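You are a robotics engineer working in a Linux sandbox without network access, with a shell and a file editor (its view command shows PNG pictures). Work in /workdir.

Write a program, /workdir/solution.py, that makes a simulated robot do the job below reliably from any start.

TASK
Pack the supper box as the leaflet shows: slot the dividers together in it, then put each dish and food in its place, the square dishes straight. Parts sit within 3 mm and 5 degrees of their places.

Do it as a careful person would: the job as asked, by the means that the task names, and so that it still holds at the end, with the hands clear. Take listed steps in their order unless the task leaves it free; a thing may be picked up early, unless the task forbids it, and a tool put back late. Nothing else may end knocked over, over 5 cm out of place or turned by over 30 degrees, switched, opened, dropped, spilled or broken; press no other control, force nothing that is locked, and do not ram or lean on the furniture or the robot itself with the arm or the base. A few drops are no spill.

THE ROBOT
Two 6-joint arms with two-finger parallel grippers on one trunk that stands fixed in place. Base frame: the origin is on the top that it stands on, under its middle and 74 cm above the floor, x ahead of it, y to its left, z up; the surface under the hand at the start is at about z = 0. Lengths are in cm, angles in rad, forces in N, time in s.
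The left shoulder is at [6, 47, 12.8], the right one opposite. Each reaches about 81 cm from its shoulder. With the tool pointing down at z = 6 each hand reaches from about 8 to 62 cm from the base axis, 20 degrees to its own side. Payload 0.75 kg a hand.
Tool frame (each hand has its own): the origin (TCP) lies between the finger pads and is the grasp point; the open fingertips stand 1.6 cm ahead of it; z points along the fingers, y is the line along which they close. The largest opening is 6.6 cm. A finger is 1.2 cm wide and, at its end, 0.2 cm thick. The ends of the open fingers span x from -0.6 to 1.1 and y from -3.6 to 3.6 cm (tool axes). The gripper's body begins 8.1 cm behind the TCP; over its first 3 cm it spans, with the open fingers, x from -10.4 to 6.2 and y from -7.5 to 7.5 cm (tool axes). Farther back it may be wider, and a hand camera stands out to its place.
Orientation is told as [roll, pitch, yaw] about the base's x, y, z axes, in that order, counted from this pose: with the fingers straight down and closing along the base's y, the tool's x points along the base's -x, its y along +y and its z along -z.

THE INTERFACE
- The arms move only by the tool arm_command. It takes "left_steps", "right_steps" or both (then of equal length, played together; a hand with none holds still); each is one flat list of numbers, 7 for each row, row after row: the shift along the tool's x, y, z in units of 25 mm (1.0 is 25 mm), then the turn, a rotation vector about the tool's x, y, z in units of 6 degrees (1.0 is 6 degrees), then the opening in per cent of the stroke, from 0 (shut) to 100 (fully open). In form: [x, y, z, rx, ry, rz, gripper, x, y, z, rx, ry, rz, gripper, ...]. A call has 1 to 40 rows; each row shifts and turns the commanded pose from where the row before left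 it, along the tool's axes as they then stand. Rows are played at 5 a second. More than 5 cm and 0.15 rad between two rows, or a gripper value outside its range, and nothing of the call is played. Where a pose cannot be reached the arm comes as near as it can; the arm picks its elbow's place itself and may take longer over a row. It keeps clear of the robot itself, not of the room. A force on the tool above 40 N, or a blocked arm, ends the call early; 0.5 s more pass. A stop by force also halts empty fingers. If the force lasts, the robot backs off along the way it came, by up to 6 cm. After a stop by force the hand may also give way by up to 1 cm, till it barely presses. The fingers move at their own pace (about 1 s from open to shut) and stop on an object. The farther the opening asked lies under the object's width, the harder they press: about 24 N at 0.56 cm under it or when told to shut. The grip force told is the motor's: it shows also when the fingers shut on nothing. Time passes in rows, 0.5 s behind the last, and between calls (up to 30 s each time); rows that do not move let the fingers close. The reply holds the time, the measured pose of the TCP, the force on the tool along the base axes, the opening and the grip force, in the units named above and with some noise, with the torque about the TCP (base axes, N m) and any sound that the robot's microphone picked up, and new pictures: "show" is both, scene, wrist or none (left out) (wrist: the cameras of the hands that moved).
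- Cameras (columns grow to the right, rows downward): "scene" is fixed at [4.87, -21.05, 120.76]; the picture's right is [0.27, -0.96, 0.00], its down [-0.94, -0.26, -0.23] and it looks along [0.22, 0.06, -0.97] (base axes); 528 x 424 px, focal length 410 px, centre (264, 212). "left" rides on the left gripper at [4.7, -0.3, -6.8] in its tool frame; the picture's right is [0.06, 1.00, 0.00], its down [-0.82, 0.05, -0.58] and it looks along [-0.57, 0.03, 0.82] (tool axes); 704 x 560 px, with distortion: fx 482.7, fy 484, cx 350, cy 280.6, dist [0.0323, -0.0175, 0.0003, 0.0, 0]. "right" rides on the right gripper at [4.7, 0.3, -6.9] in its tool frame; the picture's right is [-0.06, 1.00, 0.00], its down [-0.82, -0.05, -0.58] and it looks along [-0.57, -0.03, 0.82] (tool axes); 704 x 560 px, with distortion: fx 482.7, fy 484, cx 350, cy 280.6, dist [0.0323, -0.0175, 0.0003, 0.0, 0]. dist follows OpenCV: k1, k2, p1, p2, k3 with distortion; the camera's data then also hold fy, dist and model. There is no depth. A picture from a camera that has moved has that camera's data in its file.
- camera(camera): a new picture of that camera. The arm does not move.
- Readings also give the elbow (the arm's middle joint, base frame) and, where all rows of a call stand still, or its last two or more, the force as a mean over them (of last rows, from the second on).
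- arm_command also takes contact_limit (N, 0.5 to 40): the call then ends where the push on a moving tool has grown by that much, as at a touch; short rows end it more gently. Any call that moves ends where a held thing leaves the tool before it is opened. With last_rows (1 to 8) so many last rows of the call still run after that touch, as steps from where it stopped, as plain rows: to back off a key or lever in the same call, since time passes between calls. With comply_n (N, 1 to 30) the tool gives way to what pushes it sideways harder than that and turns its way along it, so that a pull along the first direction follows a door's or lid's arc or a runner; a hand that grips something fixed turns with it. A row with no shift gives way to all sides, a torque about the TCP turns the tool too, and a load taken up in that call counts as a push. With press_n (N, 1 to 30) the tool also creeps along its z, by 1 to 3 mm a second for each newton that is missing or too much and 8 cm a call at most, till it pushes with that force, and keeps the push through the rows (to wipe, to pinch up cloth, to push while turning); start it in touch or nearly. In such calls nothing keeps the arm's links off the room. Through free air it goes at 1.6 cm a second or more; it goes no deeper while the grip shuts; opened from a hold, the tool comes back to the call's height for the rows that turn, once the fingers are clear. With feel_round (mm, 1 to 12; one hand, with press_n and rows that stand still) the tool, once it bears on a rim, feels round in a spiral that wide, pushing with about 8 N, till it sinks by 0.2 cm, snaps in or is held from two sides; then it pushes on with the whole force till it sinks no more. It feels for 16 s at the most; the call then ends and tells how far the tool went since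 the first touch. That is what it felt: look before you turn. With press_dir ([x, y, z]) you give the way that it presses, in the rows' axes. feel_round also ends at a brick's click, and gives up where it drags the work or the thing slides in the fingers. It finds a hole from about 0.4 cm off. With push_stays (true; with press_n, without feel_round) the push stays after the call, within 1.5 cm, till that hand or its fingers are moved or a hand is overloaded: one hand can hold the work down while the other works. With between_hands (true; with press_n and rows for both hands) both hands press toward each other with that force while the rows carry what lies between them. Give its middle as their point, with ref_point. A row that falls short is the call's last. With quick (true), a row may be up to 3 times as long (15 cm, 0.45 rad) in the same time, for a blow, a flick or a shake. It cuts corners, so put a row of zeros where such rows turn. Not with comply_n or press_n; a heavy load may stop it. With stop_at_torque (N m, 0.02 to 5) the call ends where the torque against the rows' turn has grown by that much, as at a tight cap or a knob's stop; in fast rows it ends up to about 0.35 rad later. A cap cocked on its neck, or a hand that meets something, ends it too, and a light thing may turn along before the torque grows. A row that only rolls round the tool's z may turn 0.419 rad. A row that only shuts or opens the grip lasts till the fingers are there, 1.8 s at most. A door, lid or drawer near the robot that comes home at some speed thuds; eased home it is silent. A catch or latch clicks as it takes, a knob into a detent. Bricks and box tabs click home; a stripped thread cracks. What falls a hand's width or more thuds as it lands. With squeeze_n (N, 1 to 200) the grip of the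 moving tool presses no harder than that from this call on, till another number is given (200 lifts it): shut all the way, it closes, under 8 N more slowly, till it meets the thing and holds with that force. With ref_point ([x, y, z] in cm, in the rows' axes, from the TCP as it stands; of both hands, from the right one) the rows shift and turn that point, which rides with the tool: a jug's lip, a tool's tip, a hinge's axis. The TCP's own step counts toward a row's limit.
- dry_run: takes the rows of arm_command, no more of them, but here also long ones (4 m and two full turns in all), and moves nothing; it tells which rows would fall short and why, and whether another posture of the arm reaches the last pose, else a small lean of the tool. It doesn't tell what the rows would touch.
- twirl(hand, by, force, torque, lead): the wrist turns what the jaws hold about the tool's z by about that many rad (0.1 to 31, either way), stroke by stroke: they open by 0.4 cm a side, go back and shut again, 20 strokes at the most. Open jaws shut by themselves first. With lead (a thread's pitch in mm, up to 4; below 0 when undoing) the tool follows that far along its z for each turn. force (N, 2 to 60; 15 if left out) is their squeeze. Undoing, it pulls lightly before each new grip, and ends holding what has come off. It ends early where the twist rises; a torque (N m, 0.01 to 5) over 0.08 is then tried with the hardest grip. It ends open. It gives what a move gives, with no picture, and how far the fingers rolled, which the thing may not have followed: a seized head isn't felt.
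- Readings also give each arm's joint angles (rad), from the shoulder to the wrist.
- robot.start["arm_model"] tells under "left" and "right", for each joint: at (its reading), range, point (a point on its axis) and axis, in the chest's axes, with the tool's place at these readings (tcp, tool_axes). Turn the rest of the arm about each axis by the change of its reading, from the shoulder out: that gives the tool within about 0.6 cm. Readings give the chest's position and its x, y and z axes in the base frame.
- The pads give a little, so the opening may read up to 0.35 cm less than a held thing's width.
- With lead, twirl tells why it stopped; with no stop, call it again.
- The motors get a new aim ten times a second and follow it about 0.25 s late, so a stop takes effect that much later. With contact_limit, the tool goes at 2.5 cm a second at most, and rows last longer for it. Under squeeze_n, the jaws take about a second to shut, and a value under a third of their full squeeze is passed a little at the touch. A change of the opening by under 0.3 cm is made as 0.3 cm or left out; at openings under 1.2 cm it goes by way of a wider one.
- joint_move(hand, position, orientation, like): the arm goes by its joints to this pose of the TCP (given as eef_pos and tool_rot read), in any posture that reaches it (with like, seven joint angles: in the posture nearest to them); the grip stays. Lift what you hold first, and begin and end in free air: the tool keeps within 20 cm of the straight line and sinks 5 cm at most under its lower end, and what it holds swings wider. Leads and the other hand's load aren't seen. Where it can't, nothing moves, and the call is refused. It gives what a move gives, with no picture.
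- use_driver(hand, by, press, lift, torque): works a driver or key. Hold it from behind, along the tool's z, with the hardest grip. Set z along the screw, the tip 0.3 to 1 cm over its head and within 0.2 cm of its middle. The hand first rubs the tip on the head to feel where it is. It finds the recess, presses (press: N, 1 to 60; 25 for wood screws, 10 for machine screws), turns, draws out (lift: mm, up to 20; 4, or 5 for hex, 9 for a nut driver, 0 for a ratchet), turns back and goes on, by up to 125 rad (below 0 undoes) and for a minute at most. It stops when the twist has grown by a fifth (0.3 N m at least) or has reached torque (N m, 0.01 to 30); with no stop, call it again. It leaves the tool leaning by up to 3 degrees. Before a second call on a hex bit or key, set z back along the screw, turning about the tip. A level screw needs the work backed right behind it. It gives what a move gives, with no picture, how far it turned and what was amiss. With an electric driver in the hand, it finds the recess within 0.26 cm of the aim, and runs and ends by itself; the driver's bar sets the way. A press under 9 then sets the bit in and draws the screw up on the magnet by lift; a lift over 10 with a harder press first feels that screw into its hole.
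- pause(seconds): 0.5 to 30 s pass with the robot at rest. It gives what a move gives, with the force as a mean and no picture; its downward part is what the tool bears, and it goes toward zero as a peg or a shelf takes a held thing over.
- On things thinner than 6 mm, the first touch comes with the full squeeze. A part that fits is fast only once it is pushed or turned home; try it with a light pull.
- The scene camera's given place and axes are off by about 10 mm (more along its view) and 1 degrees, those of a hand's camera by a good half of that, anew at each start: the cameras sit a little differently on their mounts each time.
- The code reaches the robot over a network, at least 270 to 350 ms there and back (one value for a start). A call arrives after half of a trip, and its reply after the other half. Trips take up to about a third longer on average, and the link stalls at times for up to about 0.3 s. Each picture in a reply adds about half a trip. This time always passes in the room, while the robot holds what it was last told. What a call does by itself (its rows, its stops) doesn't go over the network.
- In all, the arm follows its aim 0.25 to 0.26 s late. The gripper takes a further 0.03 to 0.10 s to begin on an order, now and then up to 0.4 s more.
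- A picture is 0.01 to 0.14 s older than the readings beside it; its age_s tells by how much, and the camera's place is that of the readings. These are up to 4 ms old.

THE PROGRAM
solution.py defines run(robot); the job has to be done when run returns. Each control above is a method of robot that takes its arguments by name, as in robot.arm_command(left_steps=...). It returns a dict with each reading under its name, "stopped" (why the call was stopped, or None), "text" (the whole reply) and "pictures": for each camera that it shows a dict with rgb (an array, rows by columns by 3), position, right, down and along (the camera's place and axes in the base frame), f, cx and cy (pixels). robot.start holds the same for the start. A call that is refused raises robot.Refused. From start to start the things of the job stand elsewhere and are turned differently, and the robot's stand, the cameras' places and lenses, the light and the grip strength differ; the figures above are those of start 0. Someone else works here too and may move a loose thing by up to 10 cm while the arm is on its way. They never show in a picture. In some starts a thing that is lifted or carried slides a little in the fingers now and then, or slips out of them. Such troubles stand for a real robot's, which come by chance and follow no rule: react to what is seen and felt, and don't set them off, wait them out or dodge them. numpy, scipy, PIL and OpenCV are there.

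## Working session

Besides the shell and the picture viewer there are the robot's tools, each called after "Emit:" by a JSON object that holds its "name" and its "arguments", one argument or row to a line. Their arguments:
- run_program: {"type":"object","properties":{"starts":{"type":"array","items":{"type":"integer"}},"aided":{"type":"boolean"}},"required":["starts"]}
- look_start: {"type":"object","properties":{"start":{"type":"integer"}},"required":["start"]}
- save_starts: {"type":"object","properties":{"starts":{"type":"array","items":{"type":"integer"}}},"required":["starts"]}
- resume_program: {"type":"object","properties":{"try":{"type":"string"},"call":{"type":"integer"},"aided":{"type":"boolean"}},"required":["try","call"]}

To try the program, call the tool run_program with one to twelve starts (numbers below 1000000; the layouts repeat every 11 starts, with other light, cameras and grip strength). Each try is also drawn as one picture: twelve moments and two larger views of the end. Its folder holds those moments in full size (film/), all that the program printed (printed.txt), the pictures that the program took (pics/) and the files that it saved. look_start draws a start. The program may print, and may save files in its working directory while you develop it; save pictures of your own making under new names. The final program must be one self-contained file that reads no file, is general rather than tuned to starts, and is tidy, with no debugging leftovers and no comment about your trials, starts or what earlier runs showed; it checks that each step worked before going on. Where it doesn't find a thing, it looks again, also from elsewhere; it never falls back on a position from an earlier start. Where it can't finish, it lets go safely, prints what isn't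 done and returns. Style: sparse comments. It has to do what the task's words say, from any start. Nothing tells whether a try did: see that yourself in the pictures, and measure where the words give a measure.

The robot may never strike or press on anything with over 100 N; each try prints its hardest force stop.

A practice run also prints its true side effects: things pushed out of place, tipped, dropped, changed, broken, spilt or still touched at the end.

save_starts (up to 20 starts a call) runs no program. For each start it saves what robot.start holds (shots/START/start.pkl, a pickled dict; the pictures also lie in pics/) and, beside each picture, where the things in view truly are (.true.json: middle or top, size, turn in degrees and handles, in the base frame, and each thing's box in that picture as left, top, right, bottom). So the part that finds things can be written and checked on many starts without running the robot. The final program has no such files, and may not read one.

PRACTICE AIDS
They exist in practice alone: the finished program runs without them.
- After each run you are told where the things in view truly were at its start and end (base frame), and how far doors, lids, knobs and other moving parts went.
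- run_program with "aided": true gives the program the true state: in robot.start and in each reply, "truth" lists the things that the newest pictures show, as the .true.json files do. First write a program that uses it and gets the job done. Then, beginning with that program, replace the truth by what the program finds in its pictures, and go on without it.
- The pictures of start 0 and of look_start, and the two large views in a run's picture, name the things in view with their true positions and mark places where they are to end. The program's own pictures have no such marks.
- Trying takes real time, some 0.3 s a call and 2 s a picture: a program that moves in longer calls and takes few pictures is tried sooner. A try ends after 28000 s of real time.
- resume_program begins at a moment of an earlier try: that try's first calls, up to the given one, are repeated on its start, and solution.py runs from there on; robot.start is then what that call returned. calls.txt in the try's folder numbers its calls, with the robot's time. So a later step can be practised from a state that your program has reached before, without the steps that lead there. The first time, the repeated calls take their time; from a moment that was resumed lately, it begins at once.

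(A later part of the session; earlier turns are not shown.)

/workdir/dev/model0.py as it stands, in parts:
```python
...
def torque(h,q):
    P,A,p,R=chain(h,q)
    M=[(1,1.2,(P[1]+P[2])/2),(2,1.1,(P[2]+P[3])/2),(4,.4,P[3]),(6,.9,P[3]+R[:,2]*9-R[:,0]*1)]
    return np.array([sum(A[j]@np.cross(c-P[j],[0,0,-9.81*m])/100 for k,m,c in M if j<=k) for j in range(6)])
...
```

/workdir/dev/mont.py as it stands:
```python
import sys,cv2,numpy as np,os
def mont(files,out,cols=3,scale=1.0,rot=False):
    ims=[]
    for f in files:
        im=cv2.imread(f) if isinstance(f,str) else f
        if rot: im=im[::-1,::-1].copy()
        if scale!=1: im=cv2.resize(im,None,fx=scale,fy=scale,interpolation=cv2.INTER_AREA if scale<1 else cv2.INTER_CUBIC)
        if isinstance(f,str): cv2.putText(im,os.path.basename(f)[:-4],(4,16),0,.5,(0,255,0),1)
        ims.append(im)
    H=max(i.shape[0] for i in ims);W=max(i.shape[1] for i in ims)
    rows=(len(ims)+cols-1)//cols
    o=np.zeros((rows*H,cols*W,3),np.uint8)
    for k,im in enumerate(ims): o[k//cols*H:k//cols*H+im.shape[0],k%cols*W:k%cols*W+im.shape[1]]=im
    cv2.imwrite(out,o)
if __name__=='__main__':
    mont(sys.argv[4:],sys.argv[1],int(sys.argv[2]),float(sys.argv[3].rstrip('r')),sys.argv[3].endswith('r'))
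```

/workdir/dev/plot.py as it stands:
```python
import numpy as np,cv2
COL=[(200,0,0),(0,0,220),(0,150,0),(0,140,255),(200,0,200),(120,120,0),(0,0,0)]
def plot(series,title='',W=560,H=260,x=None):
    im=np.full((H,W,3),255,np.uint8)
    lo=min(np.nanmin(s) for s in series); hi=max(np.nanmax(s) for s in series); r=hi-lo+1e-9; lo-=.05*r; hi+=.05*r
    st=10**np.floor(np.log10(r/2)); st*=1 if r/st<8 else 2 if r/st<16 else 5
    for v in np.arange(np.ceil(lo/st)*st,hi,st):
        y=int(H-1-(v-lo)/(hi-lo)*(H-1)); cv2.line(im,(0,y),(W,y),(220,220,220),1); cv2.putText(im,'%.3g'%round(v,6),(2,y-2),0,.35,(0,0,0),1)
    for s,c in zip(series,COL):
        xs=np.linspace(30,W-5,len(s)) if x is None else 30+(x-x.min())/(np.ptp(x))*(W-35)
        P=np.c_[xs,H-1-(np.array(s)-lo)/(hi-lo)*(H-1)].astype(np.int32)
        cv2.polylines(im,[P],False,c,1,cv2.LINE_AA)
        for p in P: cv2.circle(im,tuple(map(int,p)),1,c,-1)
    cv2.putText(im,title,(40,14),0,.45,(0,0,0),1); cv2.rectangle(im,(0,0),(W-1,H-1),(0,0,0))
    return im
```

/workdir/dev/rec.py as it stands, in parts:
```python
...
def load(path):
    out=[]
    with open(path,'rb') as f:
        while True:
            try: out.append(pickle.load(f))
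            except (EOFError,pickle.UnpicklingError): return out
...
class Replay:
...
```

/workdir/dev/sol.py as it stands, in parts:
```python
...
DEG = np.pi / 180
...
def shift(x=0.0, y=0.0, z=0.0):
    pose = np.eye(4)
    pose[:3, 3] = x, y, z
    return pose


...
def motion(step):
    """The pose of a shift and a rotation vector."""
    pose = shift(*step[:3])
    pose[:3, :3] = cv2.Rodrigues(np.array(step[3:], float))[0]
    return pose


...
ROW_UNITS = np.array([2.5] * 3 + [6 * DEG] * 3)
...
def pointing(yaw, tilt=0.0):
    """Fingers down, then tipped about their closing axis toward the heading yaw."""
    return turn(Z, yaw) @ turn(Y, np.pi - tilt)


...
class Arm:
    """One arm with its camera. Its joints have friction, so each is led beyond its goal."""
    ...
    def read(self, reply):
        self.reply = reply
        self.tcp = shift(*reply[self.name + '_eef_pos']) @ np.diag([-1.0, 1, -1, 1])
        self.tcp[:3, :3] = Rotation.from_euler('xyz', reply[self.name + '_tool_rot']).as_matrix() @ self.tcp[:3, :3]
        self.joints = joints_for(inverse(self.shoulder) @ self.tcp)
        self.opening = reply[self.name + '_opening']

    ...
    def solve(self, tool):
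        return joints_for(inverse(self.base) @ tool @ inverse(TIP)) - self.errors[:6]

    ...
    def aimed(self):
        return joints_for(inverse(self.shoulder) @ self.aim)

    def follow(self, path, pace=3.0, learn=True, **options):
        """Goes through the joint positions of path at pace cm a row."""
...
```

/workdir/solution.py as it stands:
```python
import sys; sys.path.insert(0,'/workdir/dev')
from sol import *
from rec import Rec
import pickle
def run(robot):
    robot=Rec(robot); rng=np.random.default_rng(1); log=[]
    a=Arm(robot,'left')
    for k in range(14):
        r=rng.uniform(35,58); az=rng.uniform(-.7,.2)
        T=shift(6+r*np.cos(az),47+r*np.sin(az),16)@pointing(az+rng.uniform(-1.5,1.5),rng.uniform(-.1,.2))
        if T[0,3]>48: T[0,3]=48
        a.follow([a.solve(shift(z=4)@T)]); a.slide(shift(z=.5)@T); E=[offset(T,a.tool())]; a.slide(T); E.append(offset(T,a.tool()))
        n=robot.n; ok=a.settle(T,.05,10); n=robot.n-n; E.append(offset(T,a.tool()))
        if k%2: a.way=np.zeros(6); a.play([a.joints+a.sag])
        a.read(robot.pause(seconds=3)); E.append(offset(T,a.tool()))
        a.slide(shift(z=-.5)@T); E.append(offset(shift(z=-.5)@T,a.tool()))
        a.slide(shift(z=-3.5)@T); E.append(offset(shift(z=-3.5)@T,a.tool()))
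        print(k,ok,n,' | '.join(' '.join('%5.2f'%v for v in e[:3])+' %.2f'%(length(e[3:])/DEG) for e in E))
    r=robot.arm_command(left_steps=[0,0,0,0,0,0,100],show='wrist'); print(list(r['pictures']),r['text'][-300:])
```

```bash
cd /workdir; ls src dev; cat > /tmp/a.py <<'E'
import sys; sys.path.insert(0,'/workdir/dev')
from sol import *
from rec import *
np.set_printoptions(precision=2,suppress=True,linewidth=200,sign=' ',floatmode='fixed')
r=Replay('/workdir/runs/009_start5/rec.pkl'); a=Arm(r,'left')
q0=a.joints; c0=a.aimed()
for n,(name,k,rep) in enumerate(r.L[1:62]):
    rows=np.array(k.get('left_steps',[])).reshape(-1,7)
    for row in rows: a.aim=a.aim@motion(row[:6]*ROW_UNITS)
    a.read(rep); c=a.aimed()
    if n>15: print('%3d %2d'%(n,len(rows)),'dcmd',(c-c0)/DEG,'dq',(a.joints-q0)/DEG,'lead',(c-a.joints)/DEG)
    q0=a.joints;c0=c
E
python /tmp/a.py
```

```text
dev:
__pycache__
ba1.py
base0.py
build.sh
crop.py
fing.py
fit0.py
jit.py
kin.py
model0.py
mont.py
plot.py
rec.py
sol.py

src:
10_geometry.py
20_arm.py
 16  1 dcmd [ 0.02  0.05 -0.08 -0.44  0.02 -0.23] dq [-0.11  0.17 -0.27  0.06  0.09 -0.63] lead [ 0.03  0.13 -0.16 -0.70  0.13  0.22]
 17  1 dcmd [ 0.18 -1.40  0.97 -0.14 -0.42  0.56] dq [ 0.18  0.01 -0.03 -0.57  0.09  0.71] lead [ 0.02 -1.29  0.83 -0.27 -0.38  0.06]
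 18  1 dcmd [-0.31 -0.15  0.27  0.65 -0.24 -0.58] dq [-0.12 -0.29  0.68  0.55 -0.61 -0.31] lead [-0.17 -1.15  0.42 -0.17 -0.02 -0.20]
 19  1 dcmd [ 0.25  1.42 -1.11 -0.43  0.68  0.00] dq [-0.01 -0.03 -0.08  0.00  0.32 -0.29] lead [ 0.10  0.30 -0.61 -0.60  0.35  0.09]
 20  1 dcmd [ 0.04  0.17 -0.28 -0.12  0.05  0.17] dq [ 0.06  0.26 -0.51 -0.48  0.35  0.24] lead [ 0.07  0.20 -0.39 -0.24  0.05  0.03]
 21  1 dcmd [-0.11 -0.64  0.38  0.14 -0.19 -0.12] dq [-0.02  0.02 -0.10  0.21  0.09 -0.16] lead [-0.01 -0.46  0.09 -0.31 -0.23  0.07]
 22  0 dcmd [ 0.00  0.00  0.00  0.00  0.00  0.00] dq [-0.00 -0.02 -0.04 -0.06 -0.04  0.01] lead [-0.01 -0.44  0.13 -0.25 -0.18  0.06]
 23  2 dcmd [ 0.00  0.64  1.40  0.49 -1.42  0.09] dq [ 0.03 -0.01  1.34  0.28 -1.65  0.08] lead [-0.04  0.21  0.19 -0.03  0.05  0.06]
 24  4 dcmd [-0.17  1.02  4.19 -0.37 -5.02 -0.37] dq [-0.06  0.90  3.72  0.05 -4.78 -0.17] lead [-0.14  0.32  0.66 -0.46 -0.19 -0.13]
 25  7 dcmd [-21.03   9.42 -28.67   1.54  17.42  12.98] dq [-21.49   9.76 -27.69   1.62  17.06  12.58] lead [ 0.31 -0.02 -0.33 -0.54  0.16  0.26]
 26  3 dcmd [ 0.69 -2.04  7.87 -0.74 -7.28 -0.48] dq [ 0.59 -0.35  6.63 -0.50 -6.35 -0.05] lead [ 0.41 -1.71  0.91 -0.77 -0.76 -0.17]
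 27  1 dcmd [-0.38 -0.41  1.49  0.45 -1.58 -0.21] dq [-0.03 -0.29  1.15  0.01 -1.40 -0.47] lead [ 0.05 -1.83  1.26 -0.34 -0.94  0.09]
 28  1 dcmd [-0.08 -0.08  0.22  0.05 -0.10  0.51] dq [-0.07 -0.08  0.34  0.28 -0.23  0.19] lead [ 0.04 -1.83  1.14 -0.57 -0.81  0.41]
 29  1 dcmd [-0.02 -0.02 -0.79 -0.47  0.43 -0.01] dq [-0.06 -0.49  0.19 -0.22 -0.40  0.25] lead [ 0.09 -1.35  0.17 -0.82  0.01  0.14]
 30  1 dcmd [ 0.26  1.25 -0.24  0.00  0.43 -0.19] dq [ 0.10  0.03 -0.11 -0.28  0.69  0.01] lead [ 0.25 -0.13  0.04 -0.54 -0.26 -0.05]
 31  1 dcmd [-0.29  0.35 -0.07  0.31 -0.57 -0.14] dq [ 0.01  0.15  0.03  0.20 -0.55 -0.06] lead [-0.06  0.07 -0.06 -0.43 -0.28 -0.13]
 32  1 dcmd [-0.08  0.22 -0.11  0.10  0.65 -0.09] dq [-0.10  0.14 -0.02  0.01  0.13 -0.11] lead [-0.03  0.14 -0.15 -0.34  0.25 -0.11]
 33  1 dcmd [-0.01  0.10 -0.06  0.09  0.13 -0.02] dq [-0.00  0.24 -0.11  0.01  0.43 -0.01] lead [-0.04 -0.00 -0.10 -0.26 -0.06 -0.12]
 34  1 dcmd [ 0.01 -1.41  0.06  0.07 -0.61 -0.01] dq [-0.02  0.04 -0.08  0.12 -0.48 -0.09] lead [-0.02 -1.45  0.04 -0.31 -0.18 -0.04]
 35  1 dcmd [ 0.25 -0.15  0.76 -0.00  0.48  0.29] dq [-0.02 -0.01 -0.07  0.24  0.72  0.09] lead [ 0.25 -1.58  0.86 -0.56 -0.42  0.16]
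 36  1 dcmd [ 0.04 -0.09  0.09 -0.31 -0.72  0.00] dq [ 0.01 -0.18  0.35 -0.21 -0.86  0.02] lead [ 0.28 -1.49  0.61 -0.66 -0.28  0.15]
 37  1 dcmd [ 0.03  1.32 -0.88 -0.03  0.62  0.02] dq [ 0.12  0.02 -0.05 -0.24  0.27  0.08] lead [ 0.20 -0.19 -0.22 -0.45  0.07  0.09]
 38  0 dcmd [ 0.00  0.00  0.00  0.00  0.00  0.00] dq [-0.00  0.07 -0.18  0.09  0.20 -0.12] lead [ 0.20 -0.26 -0.04 -0.53 -0.14  0.21]
 39  1 dcmd [-0.32  0.01  1.48  0.49 -1.19 -0.35] dq [-0.04  0.00  0.77  0.17 -0.93 -0.08] lead [-0.08 -0.25  0.67 -0.21 -0.39 -0.06]
 40  3 dcmd [-0.04  0.64  5.01 -0.35 -5.51 -0.20] dq [-0.06  0.36  4.94  0.03 -5.29 -0.30] lead [-0.06  0.03  0.74 -0.60 -0.61  0.04]
 41 12 dcmd [ 40.64 -13.00   3.35  -3.66   9.54  79.33] dq [ 40.71 -12.08   3.79  -4.19   8.71  79.33] lead [-0.13 -0.89  0.31 -0.07  0.22  0.04]
 42  4 dcmd [-0.55  2.01  5.81  0.74 -6.44 -0.42] dq [-0.39  0.89  5.18  0.23 -5.75 -0.31] lead [-0.29  0.24  0.93  0.44 -0.47 -0.08]
 43  1 dcmd [ 0.30 -1.35  1.38  0.21 -1.20  0.45] dq [-0.02  0.14  1.31  0.40 -1.03  0.47] lead [ 0.04 -1.25  1.01  0.25 -0.65 -0.09]
 44  1 dcmd [ 0.08 -0.16  0.09 -0.48 -0.19 -0.50] dq [ 0.03 -0.20  0.25 -0.16 -0.29 -0.11] lead [ 0.09 -1.20  0.84 -0.07 -0.54 -0.48]
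 45  1 dcmd [ 0.05  0.02 -0.90 -0.00  0.44 -0.15] dq [ 0.03 -0.06 -0.23 -0.15  0.26 -0.30] lead [ 0.11 -1.12  0.18  0.08 -0.36 -0.33]
 46  1 dcmd [ 0.01  1.30  0.80  0.29 -0.49  0.37] dq [ 0.06  0.06 -0.06  0.16 -0.17 -0.02] lead [ 0.06  0.13  1.04  0.21 -0.68  0.06]
 47  1 dcmd [ 0.00 -0.00  0.10  0.02  0.04  0.12] dq [ 0.03 -0.06  0.45  0.03 -0.34 -0.09] lead [ 0.04  0.18  0.69  0.19 -0.30  0.26]
 48  1 dcmd [-0.24 -0.03 -0.98 -0.37  0.24  0.22] dq [-0.15 -0.02  0.01 -0.01  0.02  0.26] lead [-0.06  0.18 -0.29 -0.17 -0.08  0.22]
 49  1 dcmd [ 0.31  0.10 -0.27 -0.03  0.27  0.01] dq [-0.03  0.10 -0.48 -0.00  0.39  0.14] lead [ 0.28  0.18 -0.08 -0.19 -0.20  0.10]
 50  1 dcmd [ 0.10  0.01  0.86 -0.05 -0.40 -0.29] dq [ 0.23  0.03 -0.02 -0.20 -0.09  0.08] lead [ 0.15  0.16  0.79 -0.05 -0.51 -0.28]
 51  1 dcmd [-0.31  0.02  0.10  0.41  0.03 -0.19] dq [-0.02 -0.01  0.36  0.07 -0.26 -0.13] lead [-0.14  0.20  0.53  0.30 -0.23 -0.33]
 52  1 dcmd [-0.05 -0.00 -0.91  0.03  0.31 -0.07] dq [ 0.02  0.12 -0.37  0.07  0.55  0.01] lead [-0.21  0.07 -0.01  0.26 -0.46 -0.41]
 53  1 dcmd [-0.09 -1.27  0.85  0.02 -0.53 -0.10] dq [-0.06 -0.16  0.29  0.03 -0.63 -0.57] lead [-0.25 -1.04  0.55  0.25 -0.35  0.06]
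 54  1 dcmd [ 0.10  0.65 -0.40 -0.14  0.20  0.12] dq [-0.01 -0.06  0.11  0.02 -0.01  0.33] lead [-0.14 -0.33  0.04  0.09 -0.15 -0.15]
 55  0 dcmd [ 0.00  0.00  0.00  0.00  0.00  0.00] dq [ 0.01  0.01 -0.09 -0.05  0.11  0.01] lead [-0.15 -0.35  0.13  0.14 -0.26 -0.17]
 56  1 dcmd [-0.15  0.81  1.06 -0.00 -0.71  0.61] dq [-0.21  0.13  0.82  0.11 -0.88  0.07] lead [-0.09  0.34  0.37  0.03 -0.09  0.37]
 57  4 dcmd [ 0.41  1.09  4.21 -0.23 -5.15  0.20] dq [ 0.09  1.17  3.97  0.09 -4.86  0.45] lead [ 0.24  0.25  0.62 -0.29 -0.38  0.12]
 58  6 dcmd [-21.30  -8.96  -4.66   2.24  14.32  15.27] dq [-21.01  -7.74  -3.60   1.97  13.60  15.24] lead [-0.06 -0.97 -0.44 -0.03  0.33  0.15]
 59  5 dcmd [-0.06  1.86  6.53 -0.40 -6.61 -0.32] dq [-0.21  0.56  5.60  0.14 -6.05 -0.34] lead [ 0.10  0.33  0.49 -0.56 -0.23  0.16]
 60  1 dcmd [ 0.41  0.13  0.98 -0.21 -1.14  0.55] dq [ 0.27  0.07  1.16 -0.36 -1.24  0.30] lead [ 0.24  0.39  0.31 -0.40 -0.13  0.41]
```

```bash
cd /workdir; for r in 006_start8 007_start8 008_start8; do echo == $r; sed -n '/^def run/,$p' runs/$r/solution.py | head -40; ls runs/$r; done; cat dev/jit.py
```

```text
== 006_start8
def run(robot):
    import io,contextlib
    with open('out.txt','w') as f, contextlib.redirect_stdout(f): main(robot)
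def main(robot):
    b=Bot(robot); rec=[]
    for h,p in(('right',[38,-22,12]),('left',[25,20,12])):
        b.go(h,p,down(20*SIDE[h],10),hold=2)
        q=ik(h,*b.cmd[h])
        def step(tag,q,n=1):
            r=b.play(h,[fk(h,q)]*n)
            rec.append(dict(h=h,tag=tag,t=r['time_s'],qc=q.copy(),q=ik(h,*b.pose(h)),j=r[h+'_joint angles'],F=r[h+'_ft_force'],p=b.pose(h)[0]))
        for i in range(6): step('rest',q)
        for d,n in((.15,14),(-.15,22),(.15,14)):
            for i in range(n): q=q+np.radians(d); step('stair',q)
        for i in range(5): step('rest',q)
        for d in(1,1,-2,-1,-.3,2,.3,.1,.1,-1.5,-.1,-.1):
            q=q+np.radians(d); step('jump',q); step('rest',q)
        for i in range(4): step('long',q,25)
        b.go(h,[30,-50*SIDE[h],25],down(0))
    pickle.dump(rec,open('rec.pkl','wb'))
calls.txt
film
film.png
out.txt
pics
printed.txt
rec.pkl
solution.py
== 007_start8
def run(robot):
    import io,contextlib
    with open('out.txt','w') as f, contextlib.redirect_stdout(f): main(robot)
def main(robot):
    b=Bot(robot); rec=[]
    for h,p in(('right',[38,-22,12]),):
        b.go(h,p,down(20*SIDE[h],10),hold=2)
        q=ik(h,*b.cmd[h]); q0=q.copy()
        def step(tag,q,n=1,ramp=None,**k):
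            r=b.play(h,[fk(h,q)]*n if ramp is None else [fk(h,ramp+(q-ramp)*(i+1)/n) for i in range(n)],**k)
            rec.append(dict(h=h,tag=tag,t=r['time_s'],qc=q.copy(),q=ik(h,*b.pose(h)),j=r[h+'_joint angles'],F=r[h+'_ft_force'],p=b.pose(h)[0]))
        for c in range(4):
            q=q0-np.radians(3); step('back',q); q=q0.copy(); step('go',q)
            for i in range(6): q=q+np.radians(.15); step('stair',q)
        for d in(.003,.01,.03):
          for i in range(15): q=q+np.radians(d); step('tiny%g'%d,q)
        for i in range(15): q=q+np.radians([0,0,0,0,0,.2]); step('j5',q)
        for i in range(15): q=q+np.radians([.1,0,0,0,0,0]); step('j0',q)
        for i in range(15): a=q; q=q+np.radians(.1); step('ramp',q,10,a)
        for i in range(15): q=q+np.radians(.1); step('hold',q,5)
        for i in range(15): q=q+np.radians(.1); step('limit',q,1,contact_limit=20)
    pickle.dump(rec,open('rec.pkl','wb'))
calls.txt
film
film.png
out.txt
pics
printed.txt
solution.py
== 008_start8
def run(robot):
    import io,contextlib
    with open('out.txt','w') as f, contextlib.redirect_stdout(f): main(robot)
def main(robot):
    b=Bot(robot); rec=[]
    for h,p in(('right',[38,-22,12]),):
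        b.go(h,p,down(20*SIDE[h],10),hold=2)
        q=ik(h,*b.cmd[h]); q0=q.copy()
        def step(tag,q,n=1,ramp=None,**k):
            r=b.play(h,[fk(h,q)]*n if ramp is None else [fk(h,ramp+(q-ramp)*(i+1)/n) for i in range(n)],**k)
            rec.append(dict(h=h,tag=tag,t=r['time_s'],qc=q.copy(),q=ik(h,*b.pose(h)),j=r[h+'_joint angles'],F=r[h+'_ft_force'],p=b.pose(h)[0]))
        for c in range(4):
            q=q0-np.radians(1.2); step('back',q); q=q0.copy(); step('go',q)
            for i in range(6): q=q+np.radians(.15); step('stair',q)
        for d in(.003,.01,.03):
          for i in range(15): q=q+np.radians(d); step('tiny%g'%d,q)
        for i in range(15): q=q+np.radians([0,0,0,0,0,.2]); step('j5',q)
        for i in range(15): q=q+np.radians([.1,0,0,0,0,0]); step('j0',q)
        for i in range(15): a=q; q=q+np.radians(.1); step('ramp',q,10,a)
        for i in range(15): q=q+np.radians(.1); step('hold',q,5)
        for i in range(15): q=q+np.radians(.1); step('limit',q,1,contact_limit=20)
    pickle.dump(rec,open('rec.pkl','wb'))
calls.txt
film
film.png
out.txt
pics
printed.txt
rec.pkl
solution.py
import sys,glob; sys.path.insert(0,'/workdir/dev')
from kin import *
from plot import *
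from mont import mont
ims=[]
R=pickle.load(open(sorted(glob.glob('runs/*_start8/rec.pkl'))[-1],'rb'))
for j in range(6):
    qc=np.degrees([r['qc'][j] for r in R]); q=np.degrees([r['q'][j] for r in R])
    ims.append(plot([np.array([list(dict.fromkeys(r['tag'] for r in R)).index(r['tag'])%2*.1 for r in R]),q-qc],f'j{j}',1500,180))
mont(ims,'w/a.png',1)
np.set_printoptions(precision=3,suppress=True)
for tag in dict.fromkeys(r['tag'] for r in R):
    i=[k for k,r in enumerate(R) if r['tag']==tag]
    d=np.degrees([R[k]['q']-R[k]['qc']-(R[k-1]['q']-R[k-1]['qc']) for k in i[1:]])
    print(tag,d.std(0),'dt',round(R[i[1]]['t']-R[i[1]-1]['t'],1))
```

```bash
cd /workdir; cat > /tmp/a.py <<'E'
import sys; sys.path.insert(0,'/workdir/dev')
from kin import *
np.set_printoptions(precision=2,suppress=True,linewidth=200,sign=' ',floatmode='fixed')
R=pickle.load(open('runs/008_start8/rec.pkl','rb'))
for tag in dict.fromkeys(r['tag'] for r in R):
    i=[k for k,r in enumerate(R) if r['tag']==tag]
    d=np.degrees([R[k]['q']-R[k]['qc']-(R[k-1]['q']-R[k-1]['qc']) for k in i[1:]])
    print(tag,d.std(0),'dt',round(R[i[1]]['t']-R[i[1]-1]['t'],1))
    if tag in('stair','ramp','j5','j0'):
        for k in i[:12]: print('     ',np.degrees(R[k]['q']-R[k]['qc']))
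E
python /tmp/a.py
```

```text
back [ 0.05  0.07  0.13  0.06  0.22  0.05] dt 1.0
go [ 0.21  0.04  0.10  0.20  0.32  0.46] dt 1.1
stair [ 0.12  0.10  0.15  0.17  0.16  0.18] dt 1.1
      [-0.09 -0.34 -0.49  0.25 -0.21 -0.09]
      [-0.23 -0.49 -0.52  0.52 -0.07 -0.26]
      [-0.09 -0.69 -0.23  0.32 -0.29 -0.18]
      [-0.13 -0.70 -0.21  0.19 -0.33 -0.22]
      [-0.29 -0.56 -0.26  0.45 -0.22 -0.44]
      [-0.18 -0.74  0.03  0.24 -0.46 -0.28]
      [-0.15 -0.56 -0.18  0.27 -0.50  0.01]
      [-0.18 -0.50 -0.09  0.50 -0.43 -0.06]
      [-0.09 -0.72  0.08  0.37 -0.72 -0.09]
      [-0.10 -0.70  0.00  0.13 -0.59 -0.04]
      [-0.25 -0.66 -0.04  0.40 -0.69 -0.27]
      [-0.23 -0.71  0.06  0.59 -0.64 -0.33]
tiny0.003 [ 0.02  0.03  0.03  0.05  0.05  0.05] dt 1.1
tiny0.01 [ 0.02  0.03  0.03  0.02  0.06  0.06] dt 1.0
tiny0.03 [ 0.05  0.04  0.05  0.07  0.13  0.07] dt 1.0
j5 [ 0.04  0.03  0.04  0.10  0.08  0.24] dt 1.0
      [-0.12 -0.55 -0.12  0.38 -0.26 -0.57]
      [-0.15 -0.48 -0.16  0.51 -0.21 -0.45]
      [-0.15 -0.47 -0.15  0.51 -0.23 -0.65]
      [-0.14 -0.45 -0.13  0.33 -0.20 -0.25]
      [-0.10 -0.44 -0.14  0.31 -0.21 -0.29]
      [-0.09 -0.44 -0.11  0.31 -0.23 -0.48]
      [ 0.05 -0.44 -0.08  0.09 -0.24  0.09]
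      [ 0.05 -0.43 -0.06  0.09 -0.28 -0.11]
      [ 0.03 -0.42 -0.06  0.28 -0.11 -0.02]
      [ 0.04 -0.44 -0.05  0.28 -0.11 -0.21]
      [ 0.04 -0.43 -0.04  0.28 -0.13 -0.41]
      [ 0.02 -0.32 -0.10  0.32 -0.38 -0.20]
j0 [ 0.07  0.04  0.05  0.05  0.06  0.12] dt 1.0
      [-0.06 -0.33  0.01  0.44 -0.36 -0.59]
      [-0.15 -0.24 -0.09  0.41 -0.21 -0.40]
      [-0.25 -0.26 -0.04  0.41 -0.23 -0.40]
      [-0.19 -0.24 -0.12  0.40 -0.18 -0.24]
      [-0.14 -0.28 -0.02  0.50 -0.28 -0.14]
      [-0.07 -0.23 -0.06  0.39 -0.24 -0.14]
      [-0.10 -0.23 -0.06  0.38 -0.24 -0.07]
      [-0.04 -0.28 -0.02  0.38 -0.23 -0.08]
      [ 0.05 -0.23 -0.03  0.26 -0.22  0.05]
      [-0.02 -0.23 -0.02  0.30 -0.24  0.18]
      [-0.14 -0.21 -0.07  0.33 -0.36 -0.15]
      [-0.15 -0.21 -0.02  0.34 -0.40 -0.17]
ramp [ 0.05  0.08  0.06  0.08  0.17  0.12] dt 2.9
      [-0.31 -0.33  0.03  0.34 -0.30 -0.25]
      [-0.37 -0.41 -0.04  0.27 -0.40 -0.43]
      [-0.41 -0.48 -0.10  0.27 -0.48 -0.40]
      [-0.54 -0.61 -0.00  0.37 -0.64 -0.62]
      [-0.62 -0.45 -0.14  0.39 -0.52 -0.97]
      [-0.73 -0.51 -0.15  0.37 -0.58 -1.05]
      [-0.82 -0.52 -0.20  0.40 -0.18 -1.26]
      [-0.91 -0.62 -0.24  0.38 -0.31 -1.26]
      [-0.93 -0.56 -0.31  0.38 -0.39 -1.33]
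      [-1.12 -0.65 -0.27  0.48 -0.54 -1.48]
      [-1.13 -0.63 -0.28  0.39 -0.41 -1.50]
      [-1.17 -0.63 -0.27  0.45 -0.54 -1.60]
hold [ 0.08  0.09  0.05  0.14  0.15  0.19] dt 1.8
limit [ 0.09  0.11  0.14  0.15  0.15  0.17] dt 1.1
```

```bash
cat > /workdir/solution.py <<'E'
import sys; sys.path.insert(0,'/workdir/dev')
from sol import *
np.set_printoptions(precision=2,suppress=True,linewidth=200,sign=' ',floatmode='fixed')
def run(robot):
    a=Arm(robot,'left'); f=open('out.txt','w')
    T=shift(35,15,16)@pointing(-.6,.1); a.follow([a.solve(T)])
    def series(tag,rows,n=12,**k):
        Q=[a.joints]
        for i in range(n):
            r=rows(i); a.read(robot.arm_command(left_steps=[float(v) for row in r for v in list(row)+[100]],**k)); Q.append(a.joints)
        Q=np.array(Q)/DEG; print('%-22s'%tag,'sd',Q[1:].std(0),'dsd',np.diff(Q,axis=0).std(0),'net',Q[-1]-Q[0],file=f,flush=True)
    e=np.eye(6); z=np.zeros(6)
    series('zero',lambda i:[z])
    for s in(.01,.03,.1): series(f'+-x {s}',lambda i:[e[0]*s,-e[0]*s])
    series('zero',lambda i:[z])
    for s in(.01,.03,.1): series(f'+-rz {s}',lambda i:[e[5]*s,-e[5]*s])
    series('10x +-x .01',lambda i:[e[0]*.01,-e[0]*.01]*10)
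    series('+-x .1 decay',lambda i:[e[0]*s for s in(.1,-.15,.08,-.05,.03,-.02,.01,.01,-.01,.01,-.01)])
    series('+-x .1 zeros',lambda i:[e[0]*.1,-e[0]*.1]+[z]*8)
    series('+-x .1 limit',lambda i:[e[0]*.1,-e[0]*.1],contact_limit=30)
    series('+-x .1 comply',lambda i:[e[0]*.1,-e[0]*.1],comply_n=30)
    series('+-x .1 quick',lambda i:[e[0]*.1,-e[0]*.1],quick=True)
    series('.004 x 25',lambda i:[e[0]*.004*(-1)**i]*25+[z]*2,6)
    series('.004 x 25 on',lambda i:[e[0]*.004]*25+[z]*2,6)
    series('.006 x 25 on',lambda i:[e[0]*.006]*25+[z]*2,6)
    series('.014 x 25 on',lambda i:[e[0]*.014]*25+[z]*2,6)
E
```

```text
(no output)
```

Emit:
{"name": "run_program", "arguments": {
  "starts": [0],
  "aided": true
}}

```text
start 0: the program ran to its end; ended at 440 s after 193 calls; force stops 0; side effects: none; picture: runs/010_start0/film.png
truly, at the start (base frame, cm): lacquer supper box middle [37.7, -15.2, 2.2], turned -67.0 degrees; long divider middle [43.3, 18.2, 2.4], turned -99.0 degrees; short divider middle [34.5, 19.6, 2.4], turned -99.0 degrees; short divider middle [38.9, 18.9, 2.4], turned -99.0 degrees; little blue bowl middle [11.2, 3.5, 1.3], turned -157.0 degrees; square white dish middle [3.3, 16.6, 0.9], turned 41.0 degrees; square green dish middle [17.5, 17.6, 0.9], turned -172.0 degrees; simmered radish round middle [49.9, -35.9, 1.6], turned -104.0 degrees; grilled salmon piece middle [47.9, -42.1, 1.2], turned 10.0 degrees; rolled omelette slice middle [29.3, -63.6, 1.2], turned 1.0 degrees; moulded rice cake middle [20.5, -58.0, 1.9], turned 84.0 degrees; lidded soy pot middle [35.1, -45.0, 3.7], turned 158.0 degrees; pink bean sweet middle [42.5, -61.2, 1.6], turned -164.0 degrees; pickled plums jar middle [68.9, 44.0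, 4.3], turned -78.0 degrees; divider rack middle [38.9, 18.9, 0.8], turned -99.0 degrees; rice seasoning jar middle [67.7, 35.0, 4.8], turned -96.0 degrees
truly, at the end (base frame, cm): lacquer supper box middle [37.7, -15.2, 2.2], turned -67.0 degrees; long divider middle [43.3, 18.2, 2.4], turned -99.0 degrees; short divider middle [34.5, 19.6, 2.4], turned -99.0 degrees; short divider middle [38.9, 18.9, 2.4], turned -99.0 degrees; little blue bowl middle [11.2, 3.5, 1.3], turned -157.0 degrees; square white dish middle [3.3, 16.6, 0.9], turned 41.0 degrees; square green dish middle [17.5, 17.6, 0.9], turned -172.0 degrees; simmered radish round middle [49.9, -35.9, 1.6], turned -104.0 degrees; grilled salmon piece middle [47.9, -42.1, 1.2], turned 10.0 degrees; rolled omelette slice middle [29.3, -63.6, 1.2], turned 1.0 degrees; moulded rice cake middle [20.5, -58.0, 1.9], turned 84.0 degrees; lidded soy pot middle [35.1, -45.0, 3.7], turned 158.0 degrees; pink bean sweet middle [42.5, -61.2, 1.6], turned -164.0 degrees; divider rack middle [38.9, 18.9, 0.8], turned -99.0 degrees; food board middle [32.4, -46.0, 0.6], turned -90.0 degrees; rice seasoning jar middle [67.7, 35.0, 4.8], turned -96.0 degrees
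```

```bash
cd /workdir; cat $(ls -d runs/* | tail -1)/out.txt
```

```text
zero                   sd [ 0.03  0.06  0.12  0.02  0.03  0.06] dsd [ 0.02  0.03  0.04  0.03  0.06  0.04] net [-0.05  0.22 -0.38 -0.03 -0.13 -0.16]
+-x 0.01               sd [ 0.01  0.02  0.07  0.02  0.10  0.01] dsd [ 0.01  0.03  0.04  0.03  0.07  0.02] net [ 0.06  0.05  0.17 -0.09 -0.36  0.07]
+-x 0.03               sd [ 0.01  0.02  0.02  0.01  0.04  0.01] dsd [ 0.01  0.02  0.03  0.01  0.05  0.01] net [ 0.02  0.06 -0.03 -0.00 -0.03  0.02]
+-x 0.1                sd [ 0.01  0.03  0.03  0.01  0.02  0.01] dsd [ 0.01  0.02  0.03  0.01  0.03  0.01] net [ 0.01  0.07  0.05 -0.03 -0.01  0.02]
zero                   sd [ 0.00  0.01  0.01  0.00  0.00  0.05] dsd [ 0.00  0.01  0.01  0.00  0.00  0.03] net [ 0.02 -0.01  0.02  0.01 -0.00 -0.09]
+-rz 0.01              sd [ 0.01  0.03  0.04  0.01  0.06  0.01] dsd [ 0.01  0.04  0.05  0.02  0.07  0.01] net [ 0.00  0.05 -0.12 -0.00  0.08  0.01]
+-rz 0.03              sd [ 0.01  0.02  0.03  0.01  0.04  0.01] dsd [ 0.01  0.03  0.04  0.01  0.06  0.01] net [-0.01  0.01 -0.04  0.00  0.02 -0.01]
+-rz 0.1               sd [ 0.01  0.02  0.04  0.00  0.02  0.03] dsd [ 0.01  0.01  0.02  0.01  0.01  0.07] net [ 0.02  0.00 -0.03 -0.02  0.01  0.25]
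10x +-x .01            sd [ 0.01  0.01  0.04  0.00  0.02  0.01] dsd [ 0.01  0.02  0.05  0.00  0.03  0.01] net [ 0.01 -0.01  0.07 -0.00 -0.06  0.01]
+-x .1 decay           sd [ 0.00  0.01  0.04  0.01  0.04  0.04] dsd [ 0.01  0.02  0.05  0.02  0.04  0.03] net [-0.01 -0.02  0.08  0.01 -0.06 -0.12]
+-x .1 zeros           sd [ 0.01  0.03  0.08  0.01  0.04  0.01] dsd [ 0.01  0.03  0.06  0.01  0.06  0.01] net [-0.02  0.06 -0.06  0.00  0.01 -0.02]
+-x .1 limit           sd [ 0.01  0.02  0.07  0.04  0.04  0.03] dsd [ 0.01  0.03  0.07  0.03  0.05  0.04] net [ 0.00 -0.08  0.23 -0.01 -0.09 -0.00]
+-x .1 comply          sd [ 0.01  0.01  0.03  0.00  0.02  0.01] dsd [ 0.01  0.01  0.04  0.00  0.02  0.01] net [ 0.03  0.01 -0.05 -0.00  0.04  0.03]
+-x .1 quick           sd [ 0.01  0.02  0.05  0.01  0.04  0.01] dsd [ 0.01  0.03  0.05  0.01  0.05  0.01] net [ 0.01  0.02  0.03 -0.01  0.01  0.01]
.004 x 25              sd [ 0.03  0.06  0.07  0.04  0.07  0.04] dsd [ 0.04  0.05  0.07  0.06  0.09  0.05] net [-0.09 -0.18  0.14  0.02 -0.01 -0.09]
.004 x 25 on           sd [ 0.20  0.60  1.09  0.10  0.29  0.23] dsd [ 0.10  0.25  0.28  0.04  0.11  0.11] net [-0.45 -1.66  3.26  0.23 -0.89 -0.55]
.006 x 25 on           sd [ 0.16  0.75  1.08  0.01  0.35  0.18] dsd [ 0.05  0.08  0.10  0.02  0.06  0.06] net [-0.65 -2.65  3.82  0.05 -1.33 -0.71]
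.014 x 25 on           sd [ 0.83  2.99  3.89  0.13  0.95  0.92] dsd [ 0.10  0.09  0.11  0.03  0.07  0.12] net [ -2.68 -10.53  13.96   0.39  -3.51  -2.93]
```

```bash
cat > /workdir/solution.py <<'E'
import sys; sys.path.insert(0,'/workdir/dev')
from sol import *
import pickle
def run(robot):
    a=Arm(robot,'left'); out={}
    T=shift(35,25,16)@pointing(0,0); a.follow([a.solve(T)])
    def series(tag,row,n,m=1):
        Q=[]
        for i in range(n):
            a.read(robot.arm_command(left_steps=(list(map(float,row))+[100.])*m))
            Q.append(np.r_[a.reply['left_eef_pos'],np.array(a.reply['left_tool_rot'])/DEG,a.joints/DEG])
        out.setdefault(tag,[]).extend(Q)
    e=np.eye(6)
    for s in(1,-1,1): series('rz',e[5]*s*.012,36)
    series('ry',e[4]*.012,40)
    series('y',e[1]*.008,50)
    series('rz fine',e[5]*.002,16,10)
    pickle.dump(out,open('out.pkl','wb'))
E
cat /workdir/dev/plot.py
```

```text
import numpy as np,cv2
COL=[(200,0,0),(0,0,220),(0,150,0),(0,140,255),(200,0,200),(120,120,0),(0,0,0)]
def plot(series,title='',W=560,H=260,x=None):
    im=np.full((H,W,3),255,np.uint8)
    lo=min(np.nanmin(s) for s in series); hi=max(np.nanmax(s) for s in series); r=hi-lo+1e-9; lo-=.05*r; hi+=.05*r
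    st=10**np.floor(np.log10(r/2)); st*=1 if r/st<8 else 2 if r/st<16 else 5
    for v in np.arange(np.ceil(lo/st)*st,hi,st):
        y=int(H-1-(v-lo)/(hi-lo)*(H-1)); cv2.line(im,(0,y),(W,y),(220,220,220),1); cv2.putText(im,'%.3g'%round(v,6),(2,y-2),0,.35,(0,0,0),1)
    for s,c in zip(series,COL):
        xs=np.linspace(30,W-5,len(s)) if x is None else 30+(x-x.min())/(np.ptp(x))*(W-35)
        P=np.c_[xs,H-1-(np.array(s)-lo)/(hi-lo)*(H-1)].astype(np.int32)
        cv2.polylines(im,[P],False,c,1,cv2.LINE_AA)
        for p in P: cv2.circle(im,tuple(map(int,p)),1,c,-1)
    cv2.putText(im,title,(40,14),0,.45,(0,0,0),1); cv2.rectangle(im,(0,0),(W-1,H-1),(0,0,0))
    return im
```

Emit:
{"name": "run_program", "arguments": {
  "starts": [0],
  "aided": true
}}

```text
start 0: the program ran to its end; ended at 254 s after 215 calls; force stops 0; side effects: none; picture: runs/011_start0/film.png
truly, at the start (base frame, cm): lacquer supper box middle [37.7, -15.2, 2.2], turned -67.0 degrees; long divider middle [43.3, 18.2, 2.4], turned -99.0 degrees; short divider middle [34.5, 19.6, 2.4], turned -99.0 degrees; short divider middle [38.9, 18.9, 2.4], turned -99.0 degrees; little blue bowl middle [11.2, 3.5, 1.3], turned -157.0 degrees; square white dish middle [3.3, 16.6, 0.9], turned 41.0 degrees; square green dish middle [17.5, 17.6, 0.9], turned -172.0 degrees; simmered radish round middle [49.9, -35.9, 1.6], turned -104.0 degrees; grilled salmon piece middle [47.9, -42.1, 1.2], turned 10.0 degrees; rolled omelette slice middle [29.3, -63.6, 1.2], turned 1.0 degrees; moulded rice cake middle [20.5, -58.0, 1.9], turned 84.0 degrees; lidded soy pot middle [35.1, -45.0, 3.7], turned 158.0 degrees; pink bean sweet middle [42.5, -61.2, 1.6], turned -164.0 degrees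; pickled plums jar middle [68.9, 44.0, 4.3], turned -78.0 degrees; divider rack middle [38.9, 18.9, 0.8], turned -99.0 degrees; rice seasoning jar middle [67.7, 35.0, 4.8], turned -96.0 degrees
truly, at the end (base frame, cm): lacquer supper box middle [37.7, -15.2, 2.2], turned -67.0 degrees; long divider middle [43.3, 18.2, 2.4], turned -99.0 degrees; short divider middle [34.5, 19.6, 2.4], turned -99.0 degrees; short divider middle [38.9, 18.9, 2.4], turned -99.0 degrees; little blue bowl middle [11.2, 3.5, 1.3], turned -157.0 degrees; square white dish middle [3.3, 16.6, 0.9], turned 41.0 degrees; square green dish middle [17.5, 17.6, 0.9], turned -172.0 degrees; simmered radish round middle [49.9, -35.9, 1.6], turned -104.0 degrees; grilled salmon piece middle [47.9, -42.1, 1.2], turned 10.0 degrees; rolled omelette slice middle [29.3, -63.6, 1.2], turned 1.0 degrees; moulded rice cake middle [20.5, -58.0, 1.9], turned 84.0 degrees; lidded soy pot middle [35.1, -45.0, 3.7], turned 158.0 degrees; pink bean sweet middle [42.5, -61.2, 1.6], turned -164.0 degrees; divider rack middle [38.9, 18.9, 0.8], turned -99.0 degrees; rice seasoning jar middle [67.7, 35.0, 4.8], turned -96.0 degrees; food board middle [32.4, -46.0, 0.6], turned -90.0 degrees
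```

```bash
cd /workdir; cat > /tmp/a.py <<'E'
import pickle,glob,numpy as np
np.set_printoptions(precision=2,suppress=True,linewidth=200,sign=' ',floatmode='fixed')
o={k:np.array(v) for k,v in pickle.load(open(sorted(glob.glob('runs/*/out.pkl'))[-1],'rb')).items()}
print(o['rz'][:,5].reshape(3,-1)); print(o['ry'][:,4]); print(o['y'][:,1]); print(o['y'][:,5]); print(o['rz fine'][:,5])
E
python /tmp/a.py
```

```text
[[-0.11 -0.11 -0.11 -0.11 -0.11 -0.11 -0.40 -0.40 -0.40 -0.40 -0.40 -0.40 -0.40 -0.40 -0.92 -0.92 -0.92 -0.92 -1.43 -1.43 -1.43 -1.43 -1.43 -1.43 -1.38 -1.72 -1.72 -1.72 -1.72 -1.83 -1.83 -1.83
  -1.83 -2.12 -2.12 -2.12]
 [-2.12 -2.12 -2.12 -2.12 -2.12 -2.12 -2.18 -2.18 -2.18 -1.89 -1.78 -1.78 -1.78 -1.78 -1.78 -1.78 -1.60 -1.60 -1.49 -1.49 -0.97 -0.97 -0.97 -0.97 -0.97 -0.92 -0.80 -0.80 -0.80 -0.80 -0.80 -0.80
  -0.80 -0.52 -0.40  0.00]
 [ 0.00  0.11  0.11 -0.11 -0.23 -0.23 -0.23 -0.23 -0.23 -0.23 -0.23 -0.69 -0.69 -0.69 -0.69 -0.69 -0.92 -1.43 -1.43 -1.43 -1.43 -1.43 -1.43 -1.43 -1.43 -1.72 -1.72 -1.83 -1.83 -1.83 -1.83 -1.83
  -1.83 -2.29 -2.29 -2.29]]
[ 0.11  0.23  0.29  0.29  0.29  0.29  0.29  0.29  0.29  0.69  0.69  0.69  0.80  0.69  0.80  0.80  0.69  1.26  1.26  1.26  1.32  1.32  1.32  1.60  1.60  1.60  1.60  1.60  2.12  2.12  2.12  2.12  2.12
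  2.12  2.12  2.12  2.64  2.64  2.64  2.46]
[ 24.78  24.77  24.85  24.85  24.85  24.86  24.86  24.87  24.87  24.88  24.88  24.93  24.94  24.94  24.94  24.95  25.01  25.02  25.03  25.07  25.08  25.16  25.17  25.18  25.22  25.23  25.24  25.25
  25.26  25.26  25.24  25.24  25.25  25.32  25.35  25.36  25.37  25.39  25.40  25.43  25.44  25.42  25.45  25.46  25.50  25.51  25.54  25.55  25.56  25.57]
[-2.58 -2.58 -2.58 -2.58 -2.58 -2.58 -2.58 -2.58 -2.58 -2.58 -2.58 -2.58 -2.58 -2.58 -2.58 -2.58 -2.58 -2.58 -2.58 -2.58 -2.58 -2.58 -2.58 -2.58 -2.58 -2.58 -2.58 -2.58 -2.58 -2.58 -2.58 -2.58 -2.58
 -2.58 -2.58 -2.58 -2.58 -2.58 -2.58 -2.58 -2.58 -2.58 -2.58 -2.58 -2.58 -2.58 -2.58 -2.58 -2.64 -2.64]
[-2.64 -2.64 -2.64 -2.64 -3.09 -3.09 -3.09 -3.09 -3.09 -3.09 -3.72 -3.72 -3.72 -3.72 -3.72 -3.90]
```

```bash
cd /workdir; cat > /tmp/a.py <<'E'
import sys; sys.path.insert(0,'/workdir/dev')
from sol import *
from rec import *
import model0
np.set_printoptions(precision=2,suppress=True,linewidth=200,sign=' ',floatmode='fixed')
for st in(0,5):
    r=Replay(f'/workdir/runs/009_start{st}/rec.pkl'); a=Arm(r,'left'); q0=a.joints; D=[]
    for n,(name,k,rep) in enumerate(r.L[1:]):
        rows=np.array(k.get('left_steps',[])).reshape(-1,7)
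        for row in rows: a.aim=a.aim@motion(row[:6]*ROW_UNITS)
        a.read(rep); D.append((len(rows),a.joints-q0,a.aimed()-a.joints,model0.torque('left',a.joints),n)); q0=a.joints
    for j in range(6):
        out=''
        for lo,hi,big in((.2,1.5,0),(1.5,9,0),(5,999,1)):
            S=[d for d in D if lo<abs(d[1][j])/DEG<hi and (d[0]>4)==big]
            if len(S)<6: out+=' '*50; continue
            A=np.array([[1,np.sign(d[1][j]),d[3][j]] for d in S]); y=np.array([d[2][j]/DEG for d in S])
            x=np.linalg.solve(A.T@A+np.diag([0,.01,1e-3]),A.T@y); out+=' | n%3d c,b,tau %s sd %.2f'%(len(S),x,(y-A@x).std())
        print(st,j,out)
E
python /tmp/a.py
```

```text
0 0  | n 21 c,b,tau [ 0.05  0.14  0.00] sd 0.14                                                   | n 13 c,b,tau [ 0.04  0.03  0.00] sd 0.14
0 1  | n 60 c,b,tau [ 0.65  0.67 -0.12] sd 0.18                                                   | n  9 c,b,tau [ 1.56  0.70 -0.22] sd 0.22
0 2  | n 52 c,b,tau [ 2.14  0.40 -0.33] sd 0.26 | n 27 c,b,tau [-4.30  0.00  0.92] sd 0.20 | n 15 c,b,tau [-2.49  0.42  0.48] sd 0.32
0 3  | n 55 c,b,tau [-0.09  0.10  0.71] sd 0.24                                                                                                    
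0 4  | n 73 c,b,tau [-0.35  0.13 -0.01] sd 0.22 | n 27 c,b,tau [-0.45  0.00 -0.89] sd 0.26 | n 15 c,b,tau [-0.18  0.26 -0.83] sd 0.28
0 5  | n 82 c,b,tau [ 0.04  0.10  0.70] sd 0.22                                                   | n 14 c,b,tau [-0.01  0.24 -0.19] sd 0.16
5 0  | n 17 c,b,tau [ 0.03  0.16  0.00] sd 0.13                                                   | n 13 c,b,tau [ 0.02  0.07  0.00] sd 0.18
5 1  | n 47 c,b,tau [ 0.66  0.72 -0.13] sd 0.16                                                   | n  9 c,b,tau [ 0.68  0.59 -0.12] sd 0.16
5 2  | n 70 c,b,tau [ 3.37  0.36 -0.58] sd 0.24 | n 24 c,b,tau [-0.84  0.00  0.26] sd 0.21 | n 13 c,b,tau [ 6.70  0.45 -1.21] sd 0.25
5 3  | n 68 c,b,tau [-0.23  0.13  0.53] sd 0.28                                                                                                    
5 4  | n100 c,b,tau [-0.22  0.10  0.58] sd 0.22 | n 25 c,b,tau [-0.27  0.00  0.02] sd 0.24 | n 17 c,b,tau [ 0.06  0.16 -1.17] sd 0.17
5 5  | n 71 c,b,tau [ 0.07  0.04  0.46] sd 0.17                                                   | n 14 c,b,tau [ 0.02  0.20 -0.75] sd 0.20
```

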